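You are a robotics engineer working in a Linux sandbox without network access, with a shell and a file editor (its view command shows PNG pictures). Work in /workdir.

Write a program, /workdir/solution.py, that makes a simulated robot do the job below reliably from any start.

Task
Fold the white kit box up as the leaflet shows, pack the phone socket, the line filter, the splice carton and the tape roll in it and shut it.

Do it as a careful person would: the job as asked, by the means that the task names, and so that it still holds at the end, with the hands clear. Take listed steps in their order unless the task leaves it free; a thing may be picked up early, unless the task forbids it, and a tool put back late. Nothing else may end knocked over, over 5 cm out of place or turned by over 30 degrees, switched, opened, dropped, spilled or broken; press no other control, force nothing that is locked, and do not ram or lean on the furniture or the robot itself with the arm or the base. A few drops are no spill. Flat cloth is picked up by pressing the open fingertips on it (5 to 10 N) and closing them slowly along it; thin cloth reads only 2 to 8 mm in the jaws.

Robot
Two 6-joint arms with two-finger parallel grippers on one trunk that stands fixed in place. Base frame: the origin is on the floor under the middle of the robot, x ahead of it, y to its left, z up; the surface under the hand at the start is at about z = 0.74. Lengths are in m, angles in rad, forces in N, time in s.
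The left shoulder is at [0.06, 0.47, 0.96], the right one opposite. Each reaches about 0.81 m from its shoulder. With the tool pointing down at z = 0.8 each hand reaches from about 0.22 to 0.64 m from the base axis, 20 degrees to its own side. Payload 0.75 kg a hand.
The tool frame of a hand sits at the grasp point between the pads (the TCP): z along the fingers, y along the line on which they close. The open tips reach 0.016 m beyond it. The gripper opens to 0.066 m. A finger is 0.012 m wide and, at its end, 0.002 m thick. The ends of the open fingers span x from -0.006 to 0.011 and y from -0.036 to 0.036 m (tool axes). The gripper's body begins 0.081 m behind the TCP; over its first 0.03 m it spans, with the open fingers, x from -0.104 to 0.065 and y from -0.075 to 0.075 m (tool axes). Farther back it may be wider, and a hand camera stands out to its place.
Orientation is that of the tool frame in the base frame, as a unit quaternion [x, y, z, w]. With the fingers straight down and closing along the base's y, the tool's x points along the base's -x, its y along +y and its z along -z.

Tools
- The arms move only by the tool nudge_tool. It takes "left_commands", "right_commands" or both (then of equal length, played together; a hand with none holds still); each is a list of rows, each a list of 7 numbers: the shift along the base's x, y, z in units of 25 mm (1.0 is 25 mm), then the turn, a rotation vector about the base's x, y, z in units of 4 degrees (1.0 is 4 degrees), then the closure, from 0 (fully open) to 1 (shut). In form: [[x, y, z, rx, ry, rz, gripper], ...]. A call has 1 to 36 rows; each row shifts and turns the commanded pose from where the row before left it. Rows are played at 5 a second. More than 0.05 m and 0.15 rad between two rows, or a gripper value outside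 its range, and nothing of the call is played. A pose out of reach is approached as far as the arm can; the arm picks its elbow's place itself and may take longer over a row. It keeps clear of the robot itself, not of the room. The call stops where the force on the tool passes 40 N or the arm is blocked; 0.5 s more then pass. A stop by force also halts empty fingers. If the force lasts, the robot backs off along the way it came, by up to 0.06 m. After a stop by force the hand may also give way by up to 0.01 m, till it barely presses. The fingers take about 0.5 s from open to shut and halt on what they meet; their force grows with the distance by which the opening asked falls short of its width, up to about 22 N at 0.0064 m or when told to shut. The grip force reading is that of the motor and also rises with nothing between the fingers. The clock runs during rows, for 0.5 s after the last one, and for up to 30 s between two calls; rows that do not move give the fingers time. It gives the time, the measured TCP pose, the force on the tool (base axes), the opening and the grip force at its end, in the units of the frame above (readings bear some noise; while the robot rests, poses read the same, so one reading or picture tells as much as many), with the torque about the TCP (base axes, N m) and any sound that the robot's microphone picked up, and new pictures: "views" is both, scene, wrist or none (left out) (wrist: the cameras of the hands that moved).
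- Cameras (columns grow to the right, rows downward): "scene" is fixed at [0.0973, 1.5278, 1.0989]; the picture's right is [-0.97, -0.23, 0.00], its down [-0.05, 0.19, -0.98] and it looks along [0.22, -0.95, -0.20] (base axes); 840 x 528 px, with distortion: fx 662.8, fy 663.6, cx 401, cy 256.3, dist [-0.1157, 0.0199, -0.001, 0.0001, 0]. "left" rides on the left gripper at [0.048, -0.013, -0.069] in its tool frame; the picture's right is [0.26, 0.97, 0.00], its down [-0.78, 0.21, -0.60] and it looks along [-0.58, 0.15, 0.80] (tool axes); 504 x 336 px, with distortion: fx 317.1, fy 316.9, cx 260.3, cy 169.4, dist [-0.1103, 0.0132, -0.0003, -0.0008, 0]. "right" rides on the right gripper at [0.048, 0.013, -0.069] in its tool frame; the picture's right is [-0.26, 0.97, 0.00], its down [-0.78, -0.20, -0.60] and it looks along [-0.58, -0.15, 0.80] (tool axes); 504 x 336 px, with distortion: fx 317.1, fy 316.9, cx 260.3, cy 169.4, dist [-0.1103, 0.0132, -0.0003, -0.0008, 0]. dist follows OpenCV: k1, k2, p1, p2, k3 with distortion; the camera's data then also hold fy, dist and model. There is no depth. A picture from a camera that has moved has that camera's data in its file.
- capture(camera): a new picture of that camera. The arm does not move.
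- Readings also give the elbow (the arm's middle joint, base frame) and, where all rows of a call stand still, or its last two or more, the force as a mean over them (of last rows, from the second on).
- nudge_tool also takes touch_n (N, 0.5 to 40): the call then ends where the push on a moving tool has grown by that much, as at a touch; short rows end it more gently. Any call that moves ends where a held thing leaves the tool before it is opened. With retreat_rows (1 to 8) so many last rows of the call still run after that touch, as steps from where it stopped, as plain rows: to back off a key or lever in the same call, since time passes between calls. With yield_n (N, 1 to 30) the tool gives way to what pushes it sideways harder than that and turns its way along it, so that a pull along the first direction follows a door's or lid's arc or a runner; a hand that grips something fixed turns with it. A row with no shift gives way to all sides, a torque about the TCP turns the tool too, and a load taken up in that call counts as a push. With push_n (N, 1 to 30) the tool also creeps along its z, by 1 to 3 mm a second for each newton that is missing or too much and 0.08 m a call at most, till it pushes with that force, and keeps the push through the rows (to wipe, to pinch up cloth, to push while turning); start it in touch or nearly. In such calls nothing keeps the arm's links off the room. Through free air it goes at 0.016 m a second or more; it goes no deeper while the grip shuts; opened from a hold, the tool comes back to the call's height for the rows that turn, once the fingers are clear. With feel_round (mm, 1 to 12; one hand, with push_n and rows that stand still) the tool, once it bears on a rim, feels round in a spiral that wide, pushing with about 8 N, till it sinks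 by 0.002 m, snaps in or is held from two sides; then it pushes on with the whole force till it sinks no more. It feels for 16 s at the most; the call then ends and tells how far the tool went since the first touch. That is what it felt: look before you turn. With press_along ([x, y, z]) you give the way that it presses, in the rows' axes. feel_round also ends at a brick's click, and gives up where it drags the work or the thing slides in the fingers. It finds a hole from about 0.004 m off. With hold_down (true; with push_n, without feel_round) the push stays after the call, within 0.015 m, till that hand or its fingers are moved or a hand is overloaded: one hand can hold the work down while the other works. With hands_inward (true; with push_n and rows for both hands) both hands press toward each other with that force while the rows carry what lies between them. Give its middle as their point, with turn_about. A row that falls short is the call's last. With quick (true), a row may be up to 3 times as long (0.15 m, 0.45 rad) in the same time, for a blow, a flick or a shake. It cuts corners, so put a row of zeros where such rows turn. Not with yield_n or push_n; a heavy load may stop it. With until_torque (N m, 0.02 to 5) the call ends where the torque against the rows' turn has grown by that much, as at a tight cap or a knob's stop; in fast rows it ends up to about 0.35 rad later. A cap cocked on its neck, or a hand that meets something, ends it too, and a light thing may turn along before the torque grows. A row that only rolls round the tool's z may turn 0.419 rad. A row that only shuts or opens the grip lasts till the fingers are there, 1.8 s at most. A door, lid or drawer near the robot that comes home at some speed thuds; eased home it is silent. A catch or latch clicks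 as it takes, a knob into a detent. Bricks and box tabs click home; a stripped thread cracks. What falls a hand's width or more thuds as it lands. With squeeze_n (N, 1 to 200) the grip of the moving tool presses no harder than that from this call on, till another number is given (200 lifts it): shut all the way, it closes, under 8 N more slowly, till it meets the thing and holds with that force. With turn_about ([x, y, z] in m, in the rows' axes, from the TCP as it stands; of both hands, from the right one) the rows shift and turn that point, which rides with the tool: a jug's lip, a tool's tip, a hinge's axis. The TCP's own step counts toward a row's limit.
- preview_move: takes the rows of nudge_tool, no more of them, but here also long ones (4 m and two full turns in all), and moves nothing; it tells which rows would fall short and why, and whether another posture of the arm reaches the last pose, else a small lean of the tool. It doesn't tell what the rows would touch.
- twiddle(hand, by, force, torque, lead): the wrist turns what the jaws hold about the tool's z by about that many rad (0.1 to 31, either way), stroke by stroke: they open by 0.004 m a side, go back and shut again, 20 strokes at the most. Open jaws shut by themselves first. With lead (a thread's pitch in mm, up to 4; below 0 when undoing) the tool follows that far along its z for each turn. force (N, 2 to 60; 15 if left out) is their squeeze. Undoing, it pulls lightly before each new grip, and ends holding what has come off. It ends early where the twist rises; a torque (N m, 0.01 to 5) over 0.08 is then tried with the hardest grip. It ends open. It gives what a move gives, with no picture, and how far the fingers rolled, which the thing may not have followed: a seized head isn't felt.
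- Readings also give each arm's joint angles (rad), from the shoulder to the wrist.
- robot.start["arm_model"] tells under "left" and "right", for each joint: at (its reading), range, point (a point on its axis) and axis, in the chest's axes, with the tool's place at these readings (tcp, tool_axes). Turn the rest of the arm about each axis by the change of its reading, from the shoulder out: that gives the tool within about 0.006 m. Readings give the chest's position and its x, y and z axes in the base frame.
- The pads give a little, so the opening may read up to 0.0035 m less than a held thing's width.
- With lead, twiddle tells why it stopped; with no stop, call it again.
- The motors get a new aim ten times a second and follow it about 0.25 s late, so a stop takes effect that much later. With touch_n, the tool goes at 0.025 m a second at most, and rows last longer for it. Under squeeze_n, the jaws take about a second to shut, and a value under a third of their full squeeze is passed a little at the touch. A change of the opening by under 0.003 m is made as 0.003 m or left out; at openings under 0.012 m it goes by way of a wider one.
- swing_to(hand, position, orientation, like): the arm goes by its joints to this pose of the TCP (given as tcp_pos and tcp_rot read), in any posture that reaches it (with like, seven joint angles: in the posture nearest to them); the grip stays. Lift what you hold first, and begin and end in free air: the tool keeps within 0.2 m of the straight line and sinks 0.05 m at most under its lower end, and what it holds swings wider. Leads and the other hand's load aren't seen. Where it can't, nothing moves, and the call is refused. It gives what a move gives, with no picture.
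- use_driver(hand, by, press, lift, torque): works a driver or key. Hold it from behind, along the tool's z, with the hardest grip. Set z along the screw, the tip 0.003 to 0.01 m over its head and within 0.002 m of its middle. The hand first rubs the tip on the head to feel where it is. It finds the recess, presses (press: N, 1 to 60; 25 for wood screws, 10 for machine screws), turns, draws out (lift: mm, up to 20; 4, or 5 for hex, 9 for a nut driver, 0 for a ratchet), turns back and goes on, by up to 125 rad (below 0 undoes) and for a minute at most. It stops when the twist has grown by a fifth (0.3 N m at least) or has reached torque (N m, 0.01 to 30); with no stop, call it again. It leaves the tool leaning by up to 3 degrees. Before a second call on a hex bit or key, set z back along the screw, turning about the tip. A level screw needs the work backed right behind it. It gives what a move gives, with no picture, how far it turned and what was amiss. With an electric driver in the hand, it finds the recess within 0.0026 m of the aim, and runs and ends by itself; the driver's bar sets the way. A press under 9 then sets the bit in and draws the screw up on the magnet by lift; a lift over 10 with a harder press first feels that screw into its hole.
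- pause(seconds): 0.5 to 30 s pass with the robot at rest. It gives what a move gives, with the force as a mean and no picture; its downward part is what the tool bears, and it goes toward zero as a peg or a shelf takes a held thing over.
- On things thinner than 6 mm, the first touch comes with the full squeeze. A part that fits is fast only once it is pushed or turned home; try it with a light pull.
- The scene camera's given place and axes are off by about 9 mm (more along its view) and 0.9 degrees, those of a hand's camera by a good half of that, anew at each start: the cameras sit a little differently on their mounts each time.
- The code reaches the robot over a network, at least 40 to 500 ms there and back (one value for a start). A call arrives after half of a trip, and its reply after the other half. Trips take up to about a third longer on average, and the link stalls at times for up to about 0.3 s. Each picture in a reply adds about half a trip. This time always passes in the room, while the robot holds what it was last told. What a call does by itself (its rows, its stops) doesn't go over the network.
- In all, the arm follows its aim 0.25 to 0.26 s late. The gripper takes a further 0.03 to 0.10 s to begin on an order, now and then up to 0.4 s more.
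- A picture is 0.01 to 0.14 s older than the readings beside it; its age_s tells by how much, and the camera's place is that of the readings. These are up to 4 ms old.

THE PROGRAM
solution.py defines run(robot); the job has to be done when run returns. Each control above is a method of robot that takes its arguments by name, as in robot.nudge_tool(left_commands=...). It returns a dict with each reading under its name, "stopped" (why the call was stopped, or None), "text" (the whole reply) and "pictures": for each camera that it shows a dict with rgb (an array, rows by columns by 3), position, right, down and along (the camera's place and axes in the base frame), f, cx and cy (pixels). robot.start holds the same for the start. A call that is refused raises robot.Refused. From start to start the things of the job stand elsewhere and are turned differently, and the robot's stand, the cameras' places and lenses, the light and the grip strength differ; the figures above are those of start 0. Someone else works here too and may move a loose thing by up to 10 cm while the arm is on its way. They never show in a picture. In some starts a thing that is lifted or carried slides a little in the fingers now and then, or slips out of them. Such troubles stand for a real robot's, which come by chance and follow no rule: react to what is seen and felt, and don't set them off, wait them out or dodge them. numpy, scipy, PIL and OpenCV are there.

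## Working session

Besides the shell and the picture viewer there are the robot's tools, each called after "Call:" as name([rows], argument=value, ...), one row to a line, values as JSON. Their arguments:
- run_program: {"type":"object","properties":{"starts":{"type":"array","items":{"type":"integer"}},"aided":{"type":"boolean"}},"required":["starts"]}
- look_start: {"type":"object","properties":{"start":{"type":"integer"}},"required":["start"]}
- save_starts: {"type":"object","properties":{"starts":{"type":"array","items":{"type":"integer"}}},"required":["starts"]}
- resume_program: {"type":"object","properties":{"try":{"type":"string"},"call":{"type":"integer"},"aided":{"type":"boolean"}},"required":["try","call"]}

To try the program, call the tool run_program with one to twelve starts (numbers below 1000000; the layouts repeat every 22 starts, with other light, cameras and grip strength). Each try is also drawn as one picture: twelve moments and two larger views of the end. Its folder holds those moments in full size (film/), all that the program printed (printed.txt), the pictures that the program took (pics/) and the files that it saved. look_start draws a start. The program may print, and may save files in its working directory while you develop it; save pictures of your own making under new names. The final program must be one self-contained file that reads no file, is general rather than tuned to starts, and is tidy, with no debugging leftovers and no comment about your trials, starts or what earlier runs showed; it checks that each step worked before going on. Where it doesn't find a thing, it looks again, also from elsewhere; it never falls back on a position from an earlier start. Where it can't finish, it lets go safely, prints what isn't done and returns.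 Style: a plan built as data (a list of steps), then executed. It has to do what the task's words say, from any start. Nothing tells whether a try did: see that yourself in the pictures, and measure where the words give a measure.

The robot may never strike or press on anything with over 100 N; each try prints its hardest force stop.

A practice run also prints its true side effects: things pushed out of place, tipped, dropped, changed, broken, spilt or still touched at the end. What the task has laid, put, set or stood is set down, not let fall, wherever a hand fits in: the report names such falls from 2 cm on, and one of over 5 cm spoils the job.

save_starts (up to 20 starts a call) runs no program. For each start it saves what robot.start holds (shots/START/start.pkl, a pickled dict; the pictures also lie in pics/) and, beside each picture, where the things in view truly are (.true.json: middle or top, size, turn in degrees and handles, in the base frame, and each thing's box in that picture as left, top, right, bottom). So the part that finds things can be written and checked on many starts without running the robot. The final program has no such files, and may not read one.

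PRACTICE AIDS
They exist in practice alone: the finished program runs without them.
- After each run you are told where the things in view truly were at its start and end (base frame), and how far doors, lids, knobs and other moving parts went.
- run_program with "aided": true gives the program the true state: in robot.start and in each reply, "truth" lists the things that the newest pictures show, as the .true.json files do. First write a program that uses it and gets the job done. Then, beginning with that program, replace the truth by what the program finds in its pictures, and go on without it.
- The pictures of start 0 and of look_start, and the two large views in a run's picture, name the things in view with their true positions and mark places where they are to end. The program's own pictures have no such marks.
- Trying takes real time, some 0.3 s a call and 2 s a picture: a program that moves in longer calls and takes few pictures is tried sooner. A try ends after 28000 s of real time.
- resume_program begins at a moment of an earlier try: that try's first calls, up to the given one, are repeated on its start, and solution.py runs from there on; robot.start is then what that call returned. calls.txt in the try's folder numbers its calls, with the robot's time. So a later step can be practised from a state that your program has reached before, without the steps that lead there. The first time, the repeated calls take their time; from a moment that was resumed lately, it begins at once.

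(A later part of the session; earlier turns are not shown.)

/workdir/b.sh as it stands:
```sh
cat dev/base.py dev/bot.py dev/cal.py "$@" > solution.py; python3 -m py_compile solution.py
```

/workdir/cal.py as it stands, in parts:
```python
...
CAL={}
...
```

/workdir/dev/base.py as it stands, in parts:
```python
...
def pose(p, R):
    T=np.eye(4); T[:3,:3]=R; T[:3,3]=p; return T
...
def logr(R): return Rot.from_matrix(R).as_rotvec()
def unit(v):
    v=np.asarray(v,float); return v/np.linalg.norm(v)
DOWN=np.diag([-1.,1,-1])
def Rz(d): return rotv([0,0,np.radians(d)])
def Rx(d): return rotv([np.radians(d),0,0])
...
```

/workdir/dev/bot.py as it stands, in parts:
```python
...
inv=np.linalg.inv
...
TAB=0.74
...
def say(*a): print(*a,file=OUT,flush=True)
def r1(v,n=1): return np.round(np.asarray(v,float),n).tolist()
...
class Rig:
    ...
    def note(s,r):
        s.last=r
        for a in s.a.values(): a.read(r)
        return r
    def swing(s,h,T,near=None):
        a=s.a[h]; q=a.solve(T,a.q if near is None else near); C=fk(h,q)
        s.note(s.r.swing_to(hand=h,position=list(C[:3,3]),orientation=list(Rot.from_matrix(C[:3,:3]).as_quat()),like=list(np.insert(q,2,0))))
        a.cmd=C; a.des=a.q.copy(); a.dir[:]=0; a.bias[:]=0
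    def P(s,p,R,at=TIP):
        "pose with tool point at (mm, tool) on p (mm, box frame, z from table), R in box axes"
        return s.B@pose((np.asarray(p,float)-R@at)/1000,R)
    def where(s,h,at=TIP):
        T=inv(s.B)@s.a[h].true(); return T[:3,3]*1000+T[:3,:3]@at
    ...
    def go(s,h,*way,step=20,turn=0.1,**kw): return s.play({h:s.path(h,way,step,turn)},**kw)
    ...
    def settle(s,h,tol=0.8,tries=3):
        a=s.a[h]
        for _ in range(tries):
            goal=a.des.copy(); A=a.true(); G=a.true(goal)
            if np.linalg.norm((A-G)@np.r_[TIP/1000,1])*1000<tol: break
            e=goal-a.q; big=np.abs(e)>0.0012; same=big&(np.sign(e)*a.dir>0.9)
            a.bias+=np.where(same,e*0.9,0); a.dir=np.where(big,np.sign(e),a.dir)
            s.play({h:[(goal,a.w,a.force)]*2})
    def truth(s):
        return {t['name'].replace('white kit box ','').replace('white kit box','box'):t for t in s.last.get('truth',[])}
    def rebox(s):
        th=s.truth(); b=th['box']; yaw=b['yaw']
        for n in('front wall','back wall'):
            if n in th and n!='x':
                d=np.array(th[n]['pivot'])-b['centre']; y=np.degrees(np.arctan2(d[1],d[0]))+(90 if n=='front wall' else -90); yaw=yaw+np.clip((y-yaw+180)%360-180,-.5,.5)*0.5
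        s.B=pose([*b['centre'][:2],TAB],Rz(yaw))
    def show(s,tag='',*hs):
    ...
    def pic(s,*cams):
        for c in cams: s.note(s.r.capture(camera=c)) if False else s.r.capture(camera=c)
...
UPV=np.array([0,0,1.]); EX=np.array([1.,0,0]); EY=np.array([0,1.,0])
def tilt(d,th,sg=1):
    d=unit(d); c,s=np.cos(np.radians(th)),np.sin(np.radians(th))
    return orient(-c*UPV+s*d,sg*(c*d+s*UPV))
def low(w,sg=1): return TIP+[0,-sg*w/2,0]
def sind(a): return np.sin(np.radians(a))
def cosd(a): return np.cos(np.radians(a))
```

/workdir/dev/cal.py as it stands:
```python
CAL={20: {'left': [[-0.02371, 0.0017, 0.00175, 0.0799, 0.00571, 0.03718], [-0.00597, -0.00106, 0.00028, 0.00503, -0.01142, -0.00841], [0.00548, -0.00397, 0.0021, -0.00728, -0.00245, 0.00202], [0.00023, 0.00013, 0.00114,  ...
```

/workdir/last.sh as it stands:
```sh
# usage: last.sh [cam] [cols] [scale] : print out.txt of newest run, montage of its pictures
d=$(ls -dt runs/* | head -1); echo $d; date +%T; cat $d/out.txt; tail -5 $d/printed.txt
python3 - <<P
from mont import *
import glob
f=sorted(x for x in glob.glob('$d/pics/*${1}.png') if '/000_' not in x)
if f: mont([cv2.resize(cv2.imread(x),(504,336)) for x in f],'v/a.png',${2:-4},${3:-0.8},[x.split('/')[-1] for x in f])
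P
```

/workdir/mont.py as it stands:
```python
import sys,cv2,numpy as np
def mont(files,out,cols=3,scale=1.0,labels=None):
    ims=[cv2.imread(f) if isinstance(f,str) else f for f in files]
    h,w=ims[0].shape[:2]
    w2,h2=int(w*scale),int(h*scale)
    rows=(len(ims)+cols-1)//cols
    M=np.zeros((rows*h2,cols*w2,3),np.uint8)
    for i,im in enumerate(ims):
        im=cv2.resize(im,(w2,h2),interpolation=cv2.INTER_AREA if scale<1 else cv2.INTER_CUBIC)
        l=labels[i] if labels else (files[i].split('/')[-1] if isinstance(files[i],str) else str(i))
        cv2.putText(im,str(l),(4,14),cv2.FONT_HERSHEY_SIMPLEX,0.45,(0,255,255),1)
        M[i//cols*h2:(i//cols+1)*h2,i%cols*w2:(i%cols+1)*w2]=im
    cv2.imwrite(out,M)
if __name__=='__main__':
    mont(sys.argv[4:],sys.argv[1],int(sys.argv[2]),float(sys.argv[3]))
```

```bash
cd /workdir && sh last.sh right 3 0.8
```

```text
runs/014_start14
07:56:32
drag t8 l[-23.3, 68.9, 40.9] e[1.7, -1.1, 0.9] w66.0 F[0, 1, -6] g0.0 | box -18,-0,1 yaw-0 tilt0 
down in[80.4, 41.5, 0.3] out[146.3, 41.7, -1.8] t17 l[113.3, 41.6, -0.7] e[0.4, 1.6, 0.1] w65.9 F[-7, 7, 15] g0.0 | box -0,-0,1 yaw-0 tilt0 
close in[82.9, 42.2, 0.2] out[142.1, 42.6, -1.4] t19 l[112.5, 42.4, -0.6] e[1.6, 2.4, 0.2] w59.2 F[12, -10, 7] g5.4 | box -0,-0,1 yaw-0 tilt0 
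ph50 in[82.4, 42.6, 1.8] out[109.7, 42.9, 32.9] t20 l[96.1, 42.7, 17.3] e[-1.9, 2.7, -4.4] w41.4 F[-3, 2, 18] g0.0 | box -2,0,1 yaw1 tilt0 
back in[84.7, 40.8, 0.2] out[150.6, 40.5, 4.7] t23 l[117.6, 40.6, 2.4] e[-1.3, 0.6, -0.2] w66.0 F[-7, 7, 15] g0.1 | box -0,-1,1 yaw1 tilt0 
close in[86.3, 40.7, 0.3] out[130.1, 40.8, 3.0] t25 l[108.2, 40.7, 1.7] e[-2.7, 0.7, -0.4] w43.9 F[6, -7, 7] g0.1 | box 1,-1,1 yaw1 tilt0 
roll in[90.2, 42.1, 1.8] out[100.3, 42.0, 12.3] t27 l[95.3, 42.0, 7.1] e[-6.8, 2.0, -11.1] w14.5 F[1, -2, 9] g0.0 | box 5,-1,1 yaw1 tilt0 
back in[88.1, 42.2, 0.2] out[153.8, 42.1, 4.9] t30 l[121.0, 42.1, 2.5] e[2.0, 2.1, -0.1] w65.9 F[-6, 6, 16] g0.0 | box 3,1,1 yaw1 tilt0 
close in[83.4, 44.1, 0.2] out[124.9, 44.6, 2.9] t32 l[104.2, 44.3, 1.6] e[2.2, 4.3, 0.2] w41.6 F[3, -3, 9] g1.2 | box -1,2,1 yaw1 tilt0 
roll in[88.0, 41.8, 1.2] out[98.9, 41.8, 12.8] t34 l[93.4, 41.8, 7.0] e[-1.9, 1.8, -3.7] w15.9 F[-2, 0, 16] g0.2 | box 4,1,1 yaw1 tilt0 
over in[88.9, 41.7, 0.8] out[96.3, 41.7, 9.0] t35 l[92.6, 41.7, 4.9] e[2.6, 1.7, 0.1] w11.0 F[0, 0, 18] g0.0 | box 4,2,1 yaw1 tilt0 
open in[87.7, 41.2, 1.3] out[120.6, 41.0, 36.8] t36 l[104.1, 41.1, 19.0] e[1.4, 1.1, 0.2] w48.4 F[-3, 5, 7] g0.2 | box 3,1,1 yaw1 tilt0 
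up in[59.6, 40.6, 79.3] out[123.1, 40.6, 79.4] t39 l[91.4, 40.6, 79.3] e[0.4, 0.6, -1.0] w63.5 F[-10, 9, 1] g0.1 | box -3,2,1 yaw1 tilt0 
down in[-78.6, 38.1, 0.6] out[-141.6, 38.0, -8.9] t49 l[-110.1, 38.0, -4.2] e[2.6, -2.0, 0.1] w63.7 F[0, -1, 14] g1.3 | box -0,0,1 yaw0 tilt0 
close in[-79.0, 38.0, 0.5] out[-140.9, 38.1, -8.5] t50 l[-109.9, 38.0, -4.0] e[0.8, -2.0, 0.0] w62.6 F[-2, 2, 17] g3.6 | box -0,0,1 yaw0 tilt0 
ph50 in[-80.8, 38.2, 1.1] out[-106.1, 38.0, 29.7] t52 l[-93.4, 38.1, 15.4] e[4.5, -1.9, -6.4] w38.2 F[-3, 4, 10] g0.0 | box -2,0,1 yaw0 tilt0 LS14
back in[-83.7, 40.3, 0.8] out[-149.3, 40.2, 5.3] t55 l[-116.5, 40.3, 3.1] e[2.4, 0.3, 0.5] w65.7 F[5, -8, 3] g0.2 | box -5,3,1 yaw-1 tilt0 LS14
close in[-84.8, 40.1, 0.6] out[-147.1, 40.3, 5.0] t56 l[-115.9, 40.2, 2.8] e[-5.0, 0.2, 0.7] w62.5 F[-7, 10, 19] g2.4 | box -6,3,1 yaw-1 tilt0 LS14
roll in[-84.0, 36.6, 1.2] out[-121.3, 37.0, 41.6] t59 l[-102.7, 36.8, 21.4] e[-0.6, -3.2, 3.3] w55.0 F[-9, 10, 24] g1.6 | box -3,-1,1 yaw0 tilt0 LS66
back in[-84.5, 38.3, 0.8] out[-150.4, 38.8, 5.1] t62 l[-117.4, 38.6, 3.0] e[1.5, -1.4, 0.4] w66.0 F[5, -8, 3] g0.0 | box -3,1,1 yaw0 tilt0 LS31
close in[-85.2, 38.0, 0.8] out[-129.1, 38.5, 3.9] t64 l[-107.1, 38.2, 2.3] e[-5.2, -1.8, 0.9] w44.0 F[-5, 6, 15] g2.0 | box -4,1,1 yaw0 tilt0 LS49
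roll in[-85.3, 38.1, 1.1] out[-95.1, 38.0, 11.6] t67 l[-90.2, 38.1, 6.3] e[5.2, -1.9, -4.4] w14.3 F[-2, 3, 12] g0.0 | box -4,1,1 yaw0 tilt0 LS124
over in[-85.5, 38.2, 1.1] out[-92.4, 38.2, 8.7] t69 l[-89.0, 38.2, 4.9] e[1.0, -1.8, 0.1] w10.2 F[-9, 10, 22] g0.2 | box -5,2,1 yaw0 tilt0 LS129
open in[-81.6, 35.4, 1.1] out[-115.5, 35.4, 36.8] t70 l[-98.5, 35.4, 19.0] e[4.2, -4.6, 0.1] w49.2 F[7, -8, 7] g0.0 | box -0,-1,1 yaw0 tilt0 LS77
up in[-57.7, 40.2, 80.3] out[-123.7, 40.2, 80.5] t73 l[-90.7, 40.2, 80.4] e[0.3, 0.2, 0.1] w66.0 F[5, -8, -3] g0.1 | box 17,9,1 yaw1 tilt0 LS68 RFE1 LW1
wait t79 | box 17,9,1 yaw1 tilt0 LS68 RFE1 LW1
wait t84 | box 17,9,1 yaw1 tilt0 LS68 RFE1 LW1
```

```bash
cd /workdir
cat > dev/e7.py <<'P'
def main(robot):
    g=Rig(robot,CAL[14]); g.rebox(); h='left'; a=g.a[h]
    g.swing('right',g.P([0,-150,140],Rx(35)@Rz(90)@DOWN)); g.pic('right')
    R0=Rz(-90)@DOWN
    g.swing(h,g.P([60,70,60],R0))
    def sh(t,sg): g.show(f'{t} in{r1(g.where(h,low(a.open,sg)))} out{r1(g.where(h,low(-a.open,sg)))}',h)
    o=EX; sg=1
    for S,N,n in((4,16,6),(6,16,12),(6,16,6),(8,18,6),(11,18,6)):
        g.note(robot.pause(seconds=0.5)); g.rebox(); say('S,N,n',S,N,n)
        X=o*79.5+[0,50,0.3]
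        def Q(ph,w,up=0): return g.P(X+UPV*up,tilt(o,ph,sg),low(w,sg))
        g.go(h,(Q(-2,66,30),66),Q(-2,66,8),squeeze_n=30); g.settle(h)
        g.go(h,(Q(-2,66),66,None,3),(None,None,[0,0,-N],2)); sh('down',sg)
        g.go(h,(Q(-1.5,64),55,None,2),(None,None,None,1),squeeze_n=S); sh('close',sg)
        g.go(h,(Q(42,58),40,None,n)); sh('rolled',sg); held=a.open>46
        g.go(h,(Q(42,66),66,None,2),(None,None,[0,0,0],1),Q(30,66,30),squeeze_n=30); sh('up',sg)
        if g.truth()['right side']['now']>3: break
P
sh b.sh dev/e7.py
```

```text
(no output)
```

Call:
run_program(starts=[14], aided=true)

```text
start 14: the program ran to its end; ended at 31 s after 21 calls; force stops 0; side effects: none; picture: runs/015_start14/film.png
truly, at the start (base frame, m): white kit box middle [0.421, 0.092, 0.741], turned 6.0 degrees; phone socket middle [0.322, -0.235, 0.752], turned -99.0 degrees; white kit box inside top [0.421, 0.093, 0.742], turned 6.0 degrees; line filter middle [0.441, -0.206, 0.751], turned -88.0 degrees; splice carton middle [0.549, -0.219, 0.752], turned -80.0 degrees; tape roll middle [0.652, -0.23, 0.749], turned -173.0 degrees; white kit box inner wall middle [0.44, -0.084, 0.741], turned to -0.0 degrees (shut 90.0, open 0.0); white kit box left side middle [0.304, 0.079, 0.741], turned to 0.0 degrees (shut 90.0, open 0.0); white kit box wall top middle [0.437, -0.057, 0.741], turned to -0.0 degrees (shut 90.0, open 0.0); white kit box left front ear middle [0.318, -0.041, 0.741], turned to -0.0 degrees (shut 90.0, open 0.0); white kit box front wall middle [0.434, -0.028, 0.741], turned to -0.0 degrees (shut 90.0, open 0.0); white kit box left back ear middle [0.292, 0.199, 0.741], turned to 0.0 degrees (shut 90.0, open 0.0);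 white kit box back wall middle [0.408, 0.212, 0.741], turned to -0.0 degrees (shut 90.0, open 0.0); white kit box right front ear middle [0.55, -0.017, 0.741], turned to -0.0 degrees (shut 90.0, open 0.0); white kit box left lid wing middle [0.287, 0.32, 0.741], turned to 0.0 degrees (shut 90.0, open 0.0); white kit box right side middle [0.537, 0.104, 0.741], turned to 0.0 degrees (shut 90.0, open 0.0)
truly, at the end (base frame, m): white kit box middle [0.415, 0.092, 0.741], turned 8.0 degrees; phone socket middle [0.322, -0.235, 0.752], turned -99.0 degrees; white kit box inside top [0.415, 0.093, 0.742], turned 8.0 degrees; line filter middle [0.441, -0.206, 0.751], turned -88.0 degrees; splice carton middle [0.549, -0.219, 0.752], turned -80.0 degrees; white kit box right side middle [0.53, 0.107, 0.747], turned to 13.4 degrees (shut 90.0, open 0.0); white kit box right back ear middle [0.513, 0.226, 0.747], turned to 0.1 degrees (shut 90.0, open 0.0); white kit box wall top middle [0.435, -0.056, 0.741], turned to -0.0 degrees (shut 90.0, open 0.0); white kit box inner wall middle [0.439, -0.084, 0.741], turned to -0.0 degrees (shut 90.0, open 0.0); white kit box back wall middle [0.398, 0.211, 0.741], turned to 0.1 degrees (shut 90.0, open 0.0); white kit box front wall middle [0.431, -0.028, 0.741], turned to 0.3 degrees (shut 90.0, open 0.0); white kit box right front ear middle [0.546, -0.013, 0.747], turned to 0.1 degrees (shut 90.0, open 0.0); white kit box left front ear middle [0.316, -0.045, 0.741], turned to 0.3 degrees (shut 90.0, open 0.0); white kit box right lid wing middle [0.489, 0.346, 0.741], turned to 0.0 degrees (shut 90.0, open 0.0); white kit box lid middle [0.383, 0.327, 0.741], turned to -0.1 degrees (shut 90.0, open 0.0); white kit box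 left side middle [0.299, 0.076, 0.741], turned to 0.1 degrees (shut 90.0, open 0.0)
truly, parts that move: white kit box inner wall turns from 90 (shut) to 0 (open) degrees: -0 at the start, -0 to -0 on the way, -0 at the end; white kit box left side turns from 90 (shut) to 0 (open) degrees: 0 at the start, 0 to 0.1 on the way, 0.1 at the end; white kit box wall top turns from 90 (shut) to 0 (open) degrees: -0 at the start, -0 to -0 on the way, -0 at the end; white kit box left front ear turns from 90 (shut) to 0 (open) degrees: -0 at the start, -0 to 0.3 on the way, 0.3 at the end; white kit box front wall turns from 90 (shut) to 0 (open) degrees: -0 at the start, -0 to 0.3 on the way, 0.3 at the end; white kit box left back ear turns from 90 (shut) to 0 (open) degrees: 0 at the start, 0 to 0 on the way, 0 at the end; white kit box back wall turns from 90 (shut) to 0 (open) degrees: -0 at the start, -0 to 0.1 on the way, 0.1 at the end; white kit box right front ear turns from 90 (shut) to 0 (open) degrees: -0 at the start, -0 to 0.1 on the way, 0.1 at the end
```

```bash
cd /workdir && sh last.sh right 3 0.8
```

```text
runs/015_start14
08:01:14
S,N,n 4 16 6
down in[80.9, 50.5, 0.4] out[146.1, 51.0, -1.8] t12 l[113.5, 50.8, -0.7] e[1.0, 0.8, 0.2] w65.2 F[-1, 2, 22] g0.1 | box 0,0,1 yaw-0 tilt0 
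close in[83.1, 50.5, 0.1] out[144.0, 51.1, -1.4] t13 l[113.5, 50.8, -0.6] e[2.0, 0.8, -0.1] w60.9 F[10, -9, 11] g6.1 | box 1,-0,1 yaw-0 tilt0 
rolled in[81.8, 51.0, 1.7] out[113.8, 51.4, 29.8] t15 l[97.8, 51.2, 15.7] e[-3.2, 1.2, -4.0] w42.6 F[3, -2, 10] g0.1 | box 2,-0,1 yaw1 tilt0 RS3
up in[81.4, 50.2, 28.4] out[138.5, 50.3, 61.5] t17 l[109.9, 50.2, 44.9] e[1.9, 0.2, -1.9] w66.0 F[-1, 0, -6] g0.1 | box 0,0,1 yaw1 tilt0 RS3
S,N,n 6 16 12
down in[80.1, 50.2, 0.1] out[145.5, 50.1, -1.9] t25 l[112.8, 50.2, -0.9] e[0.3, 0.2, -0.0] w65.5 F[-5, 5, 19] g0.0 | box 0,0,1 yaw0 tilt0 RS3
close in[81.6, 50.3, 0.2] out[143.7, 50.2, -1.3] t26 l[112.6, 50.3, -0.6] e[1.1, 0.3, -0.0] w62.1 F[4, -2, 8] g5.7 | box 1,-0,1 yaw0 tilt0 RS3
rolled in[83.5, 52.1, 1.6] out[113.0, 52.4, 27.4] t29 l[98.3, 52.3, 14.5] e[-2.8, 2.3, -5.2] w39.2 F[3, -1, 8] g0.0 | box -4,0,1 yaw1 tilt0 RS13
up in[80.5, 48.6, 32.4] out[137.3, 48.8, 65.3] t31 l[108.9, 48.7, 48.9] e[0.8, -1.3, 2.1] w65.7 F[0, -2, -5] g0.0 | box -6,1,1 yaw1 tilt0 RS13
```

```bash
cd /workdir
cat > dev/lib.py <<'P'
CAN=pose([0.385,0.30,TAB],np.eye(3))
R0=Rz(-90)@DOWN
def fresh(g):
    th=g.truth()
    if 'box' not in th: g.pic('scene'); g.note(g.r.pause(seconds=0.5))
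    g.rebox()
def ang(g,n):
    if n not in g.truth(): g.pic('scene'); g.note(g.r.pause(seconds=0.5))
    return g.truth()[n]['now']
def drag(g,goal,h='left',at=(0,30,0),N=9):
    at=np.array(at,float)
    for i in range(4):
        fresh(g); D=inv(g.B)@goal; e=D[:3,3]*1000; yaw=np.degrees(logr(D[:3,:3])[2])
        if np.linalg.norm(e)<6 and abs(yaw)<1.5: break
        g.go(h,(g.P(at+UPV*70,R0),66),g.P(at+UPV*8,R0),squeeze_n=200)
        p=e+D[:3,:3]@at; f=unit(p-at)*N*.4
        g.go(h,(g.P(at,R0),66,None,2),(None,None,[0,0,-N],2),(None,None,f+[0,0,-N],1),g.P(p,D[:3,:3]@R0),(None,None,None,2),(None,None,[0,0,0],2),g.P(p+UPV*70,D[:3,:3]@R0),step=12,turn=.05); g.show('drag',h)
def gap(d,L,th,ph):
    "opening at which the outer finger holds a panel of length L at angle th"
    if th-ph<=90: return d*cosd(ph)+L*cosd(th-ph)+0.8*sind(th-ph)
    return (d*sind(th)+1.6)/sind(th-ph)
def stroke(g,h,name,H,o,L,sg,top=35,goal=168,N=15,S=6,lean=0):
    a=g.a[h]; fresh(g); r=ang(g,name); H=np.array(H,float)
    ph0=-2 if r<8 else 2
    d=min(66-L*cosd(r)-(2.5 if r<25 else 3+L*sind(r)*.04),L-3)
    def Q(ph,w,up=0,out=0): return g.P(H-o*(d-out)+UPV*(up+.3),tilt(o,ph,sg),low(w,sg))
    def sh(t): g.show(f'  {t} d{-(g.where(h,low(a.open,sg))-H)@o:.1f}',h)
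    say(name,'rest',r,'d',round(d,1))
    out=0 if r<25 else 5
    g.go(h,(Q(ph0,66,max(25,L*sind(r)+14),out),66),Q(ph0,66,6,out),Q(ph0,66,5),squeeze_n=200)
    if r<25: g.settle(h)
    g.go(h,(Q(ph0,66),66,None,2),(None,None,[0,0,-N],2)); sh('down')
    if r<25:
        g.go(h,(Q(ph0,64),55,None,2),(None,None,None,1),squeeze_n=S); sh('close'); w=a.open
        way=[]
        for ph in np.linspace(ph0,45,9)[1:]:
            th=ph+np.degrees(np.arcsin(np.clip((L*sind(r)+d*sind(ph))/L,0,1))); way.append((Q(ph,gap(d,L,th,ph)),35,None,1))
        g.go(h,*way); sh('rolled')
        g.go(h,(Q(45,66),66,None,2),(None,None,[0,0,0],1),Q(20,66,25),Q(0,66,L+15,5),squeeze_n=200)
    else:
        th1=goal
        while -L*cosd(th1)>d+(L*sind(th1)-.8)*np.tan(np.radians(top))-1: th1-=1
        way=[]; n=int((th1-r)/9)+1
        for k in range(n+1):
            th=r+(th1-r)*k/n; ph=np.clip(th-55,ph0,top); w=gap(d,L,th,ph); way.append((Q(ph,w),w,None,1))
        g.go(h,*way,(None,None,None,1),squeeze_n=12); sh(f'over {th1} w{w:.1f}')
        back=[(Q(top*.6,62),62,None,5),(None,None,[0,0,0],1),(Q(5,66,8,8),66),Q(0,66,L+15,8)]
        g.go(h,*back,squeeze_n=200)
    sh('up')
def fold(g,h,name,H,o,L,sg,want=85,**k):
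    for i in range(7):
        if ang(g,name)>want: break
        stroke(g,h,name,H,o,L,sg,**k)
P
cat > dev/e8.py <<'P'
def main(robot):
    g=Rig(robot,CAL[14]); g.rebox(); h='left'
    g.swing(h,g.P([0,30,90],R0))
    drag(g,CAN)
    g.swing('right',g.P([-30,-230,150],Rx(50)@Rz(90)@DOWN)); g.pic('right')
    fold(g,h,'right side',[91,10,0],EX,52,1); g.pic('right')
    fold(g,h,'left side',[-91,10,0],-EX,52,-1); g.pic('right')
P
sed -i 's#dev/cal.py#dev/cal.py dev/lib.py#' b.sh; sh b.sh dev/e8.py
```

```text
(no output)
```

Call:
run_program(starts=[14], aided=true)

```text
start 14: the program crashed; ended at 109 s after 58 calls; force stops 1, the hardest at 40 N; side effects: kit box right side is still touched; picture: runs/016_start14/film.png
truly, at the start (base frame, m): white kit box middle [0.421, 0.092, 0.741], turned 6.0 degrees; phone socket middle [0.322, -0.235, 0.752], turned -99.0 degrees; white kit box inside top [0.421, 0.093, 0.742], turned 6.0 degrees; line filter middle [0.441, -0.206, 0.751], turned -88.0 degrees; splice carton middle [0.549, -0.219, 0.752], turned -80.0 degrees; tape roll middle [0.652, -0.23, 0.749], turned -173.0 degrees; white kit box inner wall middle [0.44, -0.084, 0.741], turned to -0.0 degrees (shut 90.0, open 0.0); white kit box left side middle [0.304, 0.079, 0.741], turned to 0.0 degrees (shut 90.0, open 0.0); white kit box wall top middle [0.437, -0.057, 0.741], turned to -0.0 degrees (shut 90.0, open 0.0); white kit box left front ear middle [0.318, -0.041, 0.741], turned to -0.0 degrees (shut 90.0, open 0.0); white kit box front wall middle [0.434, -0.028, 0.741], turned to -0.0 degrees (shut 90.0, open 0.0); white kit box left back ear middle [0.292, 0.199, 0.741], turned to 0.0 degrees (shut 90.0, open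 0.0); white kit box back wall middle [0.408, 0.212, 0.741], turned to -0.0 degrees (shut 90.0, open 0.0); white kit box right front ear middle [0.55, -0.017, 0.741], turned to -0.0 degrees (shut 90.0, open 0.0); white kit box left lid wing middle [0.287, 0.32, 0.741], turned to 0.0 degrees (shut 90.0, open 0.0); white kit box right side middle [0.537, 0.104, 0.741], turned to 0.0 degrees (shut 90.0, open 0.0)
truly, at the end (base frame, m): white kit box middle [0.348, 0.3, 0.741], turned 6.0 degrees; phone socket middle [0.322, -0.235, 0.752], turned -99.0 degrees; white kit box inside top [0.347, 0.301, 0.742], turned 6.0 degrees; splice carton middle [0.549, -0.219, 0.752], turned -80.0 degrees; tape roll middle [0.652, -0.23, 0.749], turned -173.0 degrees; white kit box right side middle [0.437, 0.309, 0.767], turned to 92.5 degrees (shut 90.0, open 0.0); white kit box right back ear middle [0.427, 0.428, 0.767], turned to -2.5 degrees (shut 90.0, open 0.0); white kit box right front ear middle [0.45, 0.188, 0.767], turned to -2.6 degrees (shut 90.0, open 0.0); white kit box back wall middle [0.336, 0.42, 0.741], turned to 0.0 degrees (shut 90.0, open 0.0); white kit box front wall middle [0.359, 0.18, 0.741], turned to 0.3 degrees (shut 90.0, open 0.0); white kit box inner wall middle [0.365, 0.124, 0.741], turned to -0.0 degrees (shut 90.0, open 0.0); white kit box wall top middle [0.362, 0.151, 0.741], turned to -0.1 degrees (shut 90.0, open 0.0); white kit box left side middle [0.231, 0.288, 0.741], turned to 0.3 degrees (shut 90.0, open 0.0); white kit box left back ear middle [0.22, 0.408, 0.741], turned to 0.2 degrees (shut 90.0, open 0.0); white kit box left front ear middle [0.243, 0.168, 0.741], turned to 0.2 degrees (shut 90.0, open 0.0); white kit box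 right lid wing middle [0.432, 0.551, 0.741], turned to 0.1 degrees (shut 90.0, open 0.0)
truly, parts that move: white kit box inner wall turns from 90 (shut) to 0 (open) degrees: -0 at the start, -0 to -0 on the way, -0 at the end; white kit box left side turns from 90 (shut) to 0 (open) degrees: 0 at the start, 0 to 0.3 on the way, 0.3 at the end; white kit box wall top turns from 90 (shut) to 0 (open) degrees: -0 at the start, -0.1 to -0 on the way, -0.1 at the end; white kit box left front ear turns from 90 (shut) to 0 (open) degrees: -0 at the start, -0 to 0.3 on the way, 0.2 at the end; white kit box front wall turns from 90 (shut) to 0 (open) degrees: -0 at the start, -0 to 0.5 on the way, 0.3 at the end; white kit box left back ear turns from 90 (shut) to 0 (open) degrees: 0 at the start, 0 to 0.3 on the way, 0.2 at the end; white kit box back wall turns from 90 (shut) to 0 (open) degrees: -0 at the start, -0 to 0.2 on the way, 0 at the end; white kit box right front ear turns from 90 (shut) to 0 (open) degrees: -0 at the start, -13.2 to 0.2 on the way, -2.6 at the end
Traceback (most recent call last):
  File "solution.py", line 70, in run
    try: main(L)
         ~~~~^^^
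  File "solution.py", line 286, in main
    fold(g,h,'right side',[91,10,0],EX,52,1); g.pic('right')
    ~~~~^^^^^^^^^^^^^^^^^^^^^^^^^^^^^^^^^^^^
  File "solution.py", line 280, in fold
    stroke(g,h,name,H,o,L,sg,**k)
    ~~~~~~^^^^^^^^^^^^^^^^^^^^^^^
  File "solution.py", line 275, in stroke
    g.go(h,*back,squeeze_n=200)
    ~~~~^^^^^^^^^^^^^^^^^^^^^^^
  File "solution.py", line 187, in go
    def go(s,h,*way,step=20,turn=0.1,**kw): return s.play({h:s.path(h,way,step,turn)},**kw)
                                                   ~~~~~~^^^^^^^^^^^^^^^^^^^^^^^^^^^^^^^^^^
  File "solution.py", line 185, in play
    if s.last['stopped'] or 'out of reach' in s.last['text']: raise Unreach(str(x))
                                                              ^^^^^^^^^^^^^^^^^^^^^
<run_path>.Unreach: ['stops so far: 1, the hardest at 40 N', 'stopped in row 3 (left hand): the force on the tool passed its limit at 40 N (the readings are from after the stop); the commanded pose is now the measured one']
```

```bash
cd /workdir && sh last.sh right 3 0.8 | cut -c1-170
```

```text
runs/016_start14
08:26:56
drag t11 l[-9.3, 239.4, 71.1] e[1.4, -1.1, 1.1] w66.0 F[-1, -1, -5] g0.0 | box -10,178,1 yaw-1 tilt0 
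drag t17 l[-0.2, 60.7, 71.4] e[1.5, -1.7, 1.4] w66.0 F[-1, -1, -5] g0.1 | box -4,25,1 yaw0 tilt0 
drag t22 l[3.8, 37.4, 70.2] e[1.8, 0.4, 0.2] w66.0 F[-1, -1, -5] g0.0 | box 1,-0,1 yaw0 tilt0 
drag t28 l[2.0, 38.4, 70.6] e[0.9, 1.3, 0.6] w66.0 F[-1, 1, -4] g0.0 | box -0,7,1 yaw-1 tilt0 
right side rest 0.3 d 11.5
  down d12.4 t37 l[111.5, 9.5, -0.6] e[-1.0, -0.5, 0.2] w65.8 F[0, 1, 20] g0.1 | box 0,0,1 yaw-0 tilt0 
  close d11.4 t38 l[111.6, 9.5, -0.6] e[0.1, -0.5, 0.2] w64.0 F[5, -1, 15] g3.9 | box 1,-0,1 yaw-0 tilt0 
  rolled d11.4 t40 l[92.7, 9.3, 13.9] e[-7.8, -0.7, -7.5] w35.7 F[-2, 2, 19] g0.1 | box 0,0,1 yaw1 tilt0 
  up d8.1 t43 l[115.9, 7.2, 67.7] e[-1.6, -2.8, 0.4] w66.0 F[-10, 3, 1] g0.0 | box -1,1,1 yaw1 tilt0 
right side rest 0.1 d 11.5
  down d8.3 t49 l[115.7, 10.1, -0.5] e[3.2, 0.1, 0.3] w66.0 F[-2, 1, 17] g0.0 | box 0,0,1 yaw-0 tilt0 
  close d7.8 t50 l[112.9, 10.3, -0.5] e[1.4, 0.3, 0.3] w59.5 F[4, -2, 16] g4.8 | box 0,0,1 yaw-0 tilt0 
  rolled d9.8 t53 l[94.4, 9.2, 13.7] e[-6.2, -0.8, -7.7] w35.7 F[4, 0, 16] g0.1 | box -0,-1,1 yaw1 tilt0 RS2
  up d5.8 t56 l[118.2, 9.2, 67.0] e[0.7, -0.8, -0.3] w66.0 F[-9, 4, 2] g0.0 | box -2,-1,1 yaw1 tilt0 RS2
right side rest 2.5 d 11.5
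  down d14.0 t61 l[109.5, 10.8, -0.2] e[-3.0, 0.8, 0.6] w65.0 F[-1, 1, 20] g0.1 | box -1,0,1 yaw-0 tilt0 RS2
  close d10.2 t63 l[111.2, 11.0, -0.5] e[-0.2, 1.0, 0.3] w60.8 F[2, 0, 15] g4.8 | box -1,0,1 yaw-0 tilt0 RS2
  rolled d11.0 t65 l[93.4, 10.5, 13.9] e[-7.0, 0.5, -7.3] w36.2 F[2, 1, 14] g0.0 | box -3,0,1 yaw1 tilt0 RS3
  up d6.7 t68 l[117.1, 8.8, 70.1] e[-0.4, -1.2, 2.8] w65.6 F[-10, 4, 1] g0.1 | box -4,-1,1 yaw1 tilt0 RS3
right side rest 3.3 d 11.6
  down d8.9 t73 l[115.0, 8.4, -0.6] e[2.6, -1.6, 0.2] w65.7 F[-1, 1, 18] g0.9 | box 0,-0,1 yaw0 tilt0 RS3
  close d8.5 t74 l[112.8, 8.4, -0.6] e[1.4, -1.6, 0.2] w60.6 F[1, -1, 15] g6.0 | box 1,-0,1 yaw0 tilt0 RS3
  rolled d6.1 t76 l[102.9, 10.3, 19.6] e[2.6, 0.3, -1.6] w50.0 F[10, -2, 19] g6.0 | box -5,1,1 yaw1 tilt0 RS47
  up d6.0 t79 l[118.0, 8.5, 66.4] e[0.6, -1.5, -0.9] w66.0 F[-9, 4, 1] g0.1 | box -9,2,1 yaw0 tilt0 RS20
right side rest 19.8 d 14.6
  down d16.3 t85 l[107.7, 10.2, 1.5] e[-1.8, 0.2, 0.1] w66.0 F[2, -2, 22] g0.0 | box 0,-0,1 yaw-0 tilt0 RS20
  close d16.3 t86 l[107.0, 10.4, 1.5] e[-1.4, 0.4, 0.1] w64.6 F[-2, 1, 18] g5.2 | box 0,-0,1 yaw-0 tilt0 RS20
  rolled d12.6 t88 l[97.0, 9.9, 19.9] e[1.2, -0.1, 0.3] w51.4 F[5, 1, 24] g4.8 | box 0,-0,1 yaw-0 tilt0 RS74
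  up d8.1 t92 l[115.9, 8.5, 66.7] e[1.5, -1.5, -0.6] w66.0 F[-8, 4, 1] g0.1 | box -10,0,1 yaw-0 tilt0 RS35
right side rest 35.0 d 19.2
  down d18.0 t94 l[105.8, 9.9, 1.9] e[1.0, -0.1, 0.4] w65.5 F[0, 2, 21] g0.2 | box 0,0,1 yaw-0 tilt0 RS35
  over 141 w14.2 d18.3 t98 l[78.4, 8.1, 5.7] e[0.8, -1.9, 1.3] w13.8 F[1, 3, 19] g0.0 | box 0,0,1 yaw-0 tilt0 RS127
  up d11.3 t101 l[112.0, 9.0, 68.5] e[-0.8, -1.0, 1.2] w64.5 F[0, 0, -5] g0.0 | box -1,1,1 yaw-0 tilt0 RS63
right side rest 63.3 d 37.8
  down d35.3 t104 l[87.8, 9.9, 1.9] e[1.6, -0.1, 0.4] w64.2 F[0, 0, 24] g0.1 | box 0,0,1 yaw-0 tilt0 RS63
  over 159 w18.3 d35.1 t108 l[64.0, 8.6, 7.6] e[3.3, -1.4, 2.1] w19.9 F[2, 3, 26] g6.3 | box 0,0,1 yaw-0 tilt0 RS146 RFE-13 RBE-13
   ! ['stops so far: 1, the hardest at 40 N', 'stopped in row 3 (left hand): the force on the tool passed its limit at 40 N (the readings are from after the stop); the co
                                                   ~~~~~~^^^^^^^^^^^^^^^^^^^^^^^^^^^^^^^^^^
  File "solution.py", line 185, in play
    if s.last['stopped'] or 'out of reach' in s.last['text']: raise Unreach(str(x))
                                                              ^^^^^^^^^^^^^^^^^^^^^
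<run_path>.Unreach: ['stops so far: 1, the hardest at 40 N', 'stopped in row 3 (left hand): the force on the tool passed its limit at 40 N (the readings are from after th
```

```bash
cd /workdir
cat > dev/e9.py <<'P'
def first(g,h,name,H,o,L,sg,N=12,S=4,pull=2,n=8,gapmm=3,dmax=16):
    a=g.a[h]; fresh(g); r=ang(g,name); H=np.array(H,float); ph0=-2; d=min(66-L-gapmm,dmax); w0=d+L+gapmm
    def Q(ph,w,up=0,out=0): return g.P(H-o*(d-out)+UPV*(up+.3),tilt(o,ph,sg),low(w,sg))
    g.go(h,(Q(ph0,w0,50),w0),Q(ph0,w0,6),squeeze_n=200); g.settle(h)
    g.go(h,(Q(ph0,w0),w0,None,2),(None,None,[0,0,-N],2)); z=g.where(h,low(-a.open,sg))[2]
    F=-o*N*.5*(pull>0)+[0,0,-N]
    g.go(h,(Q(ph0,w0-gapmm),w0-12,None,2),(None,None,F,1),squeeze_n=S); w=a.open; gf=g.last[h+'_gripper_force']
    way=[]
    for k,ph in enumerate([ph0]*(pull>0)+list(np.linspace(ph0,45,n+1)[1:])):
        th=ph+np.degrees(np.arcsin(np.clip((d*sind(ph))/L,0,1))); way.append((Q(ph,gap(d,L,th,ph),0,-pull*(k+1)),30,None,1))
    g.go(h,*way); w2=a.open; t2=ang(g,name); out=-pull*(k+1)
    g.go(h,(None,None,[0,0,0],1),(Q(45,66,4,out),66,None,2),Q(20,66,25,out),Q(0,66,60,out),squeeze_n=200)
    say(name,f'N{N} S{S} pull{pull} n{n} | zout {z:.1f} w {w:.1f}/{d+L} g{gf} | w2 {w2:.0f} ang {t2} rest {r} -> {ang(g,name)}')
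PAN={'right side':([91,10,0],EX,52,1),'right lid wing':([87.5,255,0],EX,45.1,1),'left side':([-91,10,0],-EX,52,-1),'left lid wing':([-87.5,255,0],-EX,45.1,-1),'lid flap':([0,328.7,0],EY,44.7,1)}
def main(robot):
    g=Rig(robot,CAL[14]); g.rebox(); h='left'
    if robot.start['time_s']<1:
        g.swing(h,g.P([0,30,90],R0))
        drag(g,pose([0.45,0.25,TAB],np.eye(3)))
        g.note(robot.pause(seconds=0.6))
    else: g.swing(h,g.P([0,30,90],R0))
    for n,p in PAN.items(): first(g,h,n,*p,**V)
V=dict(N=12,S=4,pull=2)
P
sh b.sh dev/e9.py
```

```text
(no output)
```

Call:
run_program(starts=[14], aided=true)

```text
start 14: the program crashed; ended at 86 s after 40 calls; force stops 0; side effects: kit box left dust is still touched; picture: runs/017_start14/film.png
truly, at the start (base frame, m): white kit box middle [0.421, 0.092, 0.741], turned 6.0 degrees; phone socket middle [0.322, -0.235, 0.752], turned -99.0 degrees; white kit box inside top [0.421, 0.093, 0.742], turned 6.0 degrees; line filter middle [0.441, -0.206, 0.751], turned -88.0 degrees; splice carton middle [0.549, -0.219, 0.752], turned -80.0 degrees; tape roll middle [0.652, -0.23, 0.749], turned -173.0 degrees; white kit box inner wall middle [0.44, -0.084, 0.741], turned to -0.0 degrees (shut 90.0, open 0.0); white kit box left side middle [0.304, 0.079, 0.741], turned to 0.0 degrees (shut 90.0, open 0.0); white kit box wall top middle [0.437, -0.057, 0.741], turned to -0.0 degrees (shut 90.0, open 0.0); white kit box left front ear middle [0.318, -0.041, 0.741], turned to -0.0 degrees (shut 90.0, open 0.0); white kit box front wall middle [0.434, -0.028, 0.741], turned to -0.0 degrees (shut 90.0, open 0.0); white kit box left back ear middle [0.292, 0.199, 0.741], turned to 0.0 degrees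 (shut 90.0, open 0.0); white kit box back wall middle [0.408, 0.212, 0.741], turned to -0.0 degrees (shut 90.0, open 0.0); white kit box right front ear middle [0.55, -0.017, 0.741], turned to -0.0 degrees (shut 90.0, open 0.0); white kit box left lid wing middle [0.287, 0.32, 0.741], turned to 0.0 degrees (shut 90.0, open 0.0); white kit box right side middle [0.537, 0.104, 0.741], turned to 0.0 degrees (shut 90.0, open 0.0)
truly, at the end (base frame, m): white kit box middle [0.457, 0.244, 0.741], turned 4.0 degrees; phone socket middle [0.322, -0.235, 0.752], turned -99.0 degrees; white kit box inside top [0.456, 0.245, 0.742], turned 4.0 degrees; line filter middle [0.441, -0.206, 0.751], turned -88.0 degrees; splice carton middle [0.549, -0.219, 0.752], turned -80.0 degrees; tape roll middle [0.652, -0.23, 0.749], turned -173.0 degrees; white kit box left lid wing middle [0.333, 0.477, 0.751], turned to 27.6 degrees (shut 90.0, open 0.0); white kit box lid middle [0.439, 0.481, 0.741], turned to 0.1 degrees (shut 90.0, open 0.0); white kit box left back ear middle [0.332, 0.355, 0.745], turned to 0.2 degrees (shut 90.0, open 0.0); white kit box lid flap middle [0.431, 0.593, 0.741], turned to 0.6 degrees (shut 90.0, open 0.0); white kit box back wall middle [0.448, 0.364, 0.741], turned to -0.1 degrees (shut 90.0, open 0.0); white kit box right lid wing middle [0.547, 0.492, 0.741], turned to 0.5 degrees (shut 90.0, open 0.0); white kit box right back ear middle [0.564, 0.372, 0.743], turned to 0.1 degrees (shut 90.0, open 0.0); white kit box left side middle [0.34, 0.235, 0.745], turned to 7.9 degrees (shut 90.0, open 0.0); white kit box right side middle [0.573, 0.252, 0.743], turned to 4.3 degrees (shut 90.0, open 0.0); white kit box left front ear middle [0.349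, 0.114, 0.745], turned to 0.2 degrees (shut 90.0, open 0.0)
truly, parts that move: white kit box inner wall turns from 90 (shut) to 0 (open) degrees: -0 at the start, -0 to -0 on the way, 0 at the end; white kit box left side turns from 90 (shut) to 0 (open) degrees: 0 at the start, 0 to 7.9 on the way, 7.9 at the end; white kit box wall top turns from 90 (shut) to 0 (open) degrees: -0 at the start, -0 to -0 on the way, 0 at the end; white kit box left front ear turns from 90 (shut) to 0 (open) degrees: -0 at the start, -0 to 0.2 on the way, 0.2 at the end; white kit box front wall turns from 90 (shut) to 0 (open) degrees: -0 at the start, -0 to 0.3 on the way, 0.2 at the end; white kit box left back ear turns from 90 (shut) to 0 (open) degrees: 0 at the start, 0 to 0.2 on the way, 0.2 at the end; white kit box back wall turns from 90 (shut) to 0 (open) degrees: -0 at the start, -0.1 to 0.1 on the way, -0.1 at the end; white kit box right front ear turns from 90 (shut) to 0 (open) degrees: -0 at the start, -0 to 0.3 on the way, 0.1 at the end
Traceback (most recent call last):
  File "solution.py", line 70, in run
    try: main(L)
         ~~~~^^^
  File "solution.py", line 302, in main
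    for n,p in PAN.items(): first(g,h,n,*p,**V)
                            ~~~~~^^^^^^^^^^^^^^
  File "solution.py", line 292, in first
    g.go(h,(None,None,[0,0,0],1),(Q(45,66,4,out),66,None,2),Q(20,66,25,out),Q(0,66,60,out),squeeze_n=200)
    ~~~~^^^^^^^^^^^^^^^^^^^^^^^^^^^^^^^^^^^^^^^^^^^^^^^^^^^^^^^^^^^^^^^^^^^^^^^^^^^^^^^^^^^^^^^^^^^^^^^^^
  File "solution.py", line 187, in go
    def go(s,h,*way,step=20,turn=0.1,**kw): return s.play({h:s.path(h,way,step,turn)},**kw)
                                                   ~~~~~~^^^^^^^^^^^^^^^^^^^^^^^^^^^^^^^^^^
  File "solution.py", line 185, in play
    if s.last['stopped'] or 'out of reach' in s.last['text']: raise Unreach(str(x))
                                                              ^^^^^^^^^^^^^^^^^^^^^
<run_path>.Unreach: ['stopped in row 2 (left hand): the held thing left the tool; the commanded pose is now the measured one']
```

```bash
cd /workdir && sh last.sh right 3 0.8 | cut -c1-170; grep -n pause $(ls -dt runs/* | head -1)/calls.txt | head
```

```text
runs/017_start14
08:30:03
drag t10 l[49.8, 184.6, 70.7] e[1.1, 0.7, 0.7] w66.0 F[-1, 0, -5] g0.0 | box 40,125,1 yaw-0 tilt0 
drag t16 l[9.8, 57.5, 71.2] e[1.6, -0.9, 1.2] w66.0 F[1, -1, -5] g0.1 | box 6,19,1 yaw-0 tilt0 
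drag t22 l[4.3, 39.8, 70.4] e[2.3, 0.8, 0.4] w66.0 F[-1, -1, -5] g0.0 | box 1,5,1 yaw-1 tilt0 
drag t28 l[2.4, 34.4, 71.2] e[1.3, 0.4, 1.2] w66.0 F[-1, 1, -4] g0.0 | box -2,3,1 yaw-0 tilt0 
right side N12 S4 pull2 n8 | zout -1.7 w 55.2/63 g2.2 | w2 31 ang 3.3 rest 0.3 -> 3.7
right lid wing N12 S4 pull2 n8 | zout -1.8 w 59.6/61.1 g3.0 | w2 31 ang 0.2 rest 0.2 -> 0.2
left side N12 S4 pull2 n8 | zout -1.3 w 62.6/63 g4.0 | w2 38 ang 7.8 rest 0.3 -> 7.9
   ! ['stopped in row 2 (left hand): the held thing left the tool; the commanded pose is now the measured one']
                                                   ~~~~~~^^^^^^^^^^^^^^^^^^^^^^^^^^^^^^^^^^
  File "solution.py", line 185, in play
    if s.last['stopped'] or 'out of reach' in s.last['text']: raise Unreach(str(x))
                                                              ^^^^^^^^^^^^^^^^^^^^^
<run_path>.Unreach: ['stopped in row 2 (left hand): the held thing left the tool; the commanded pose is now the measured one']
10:10 28.7 s pause
```

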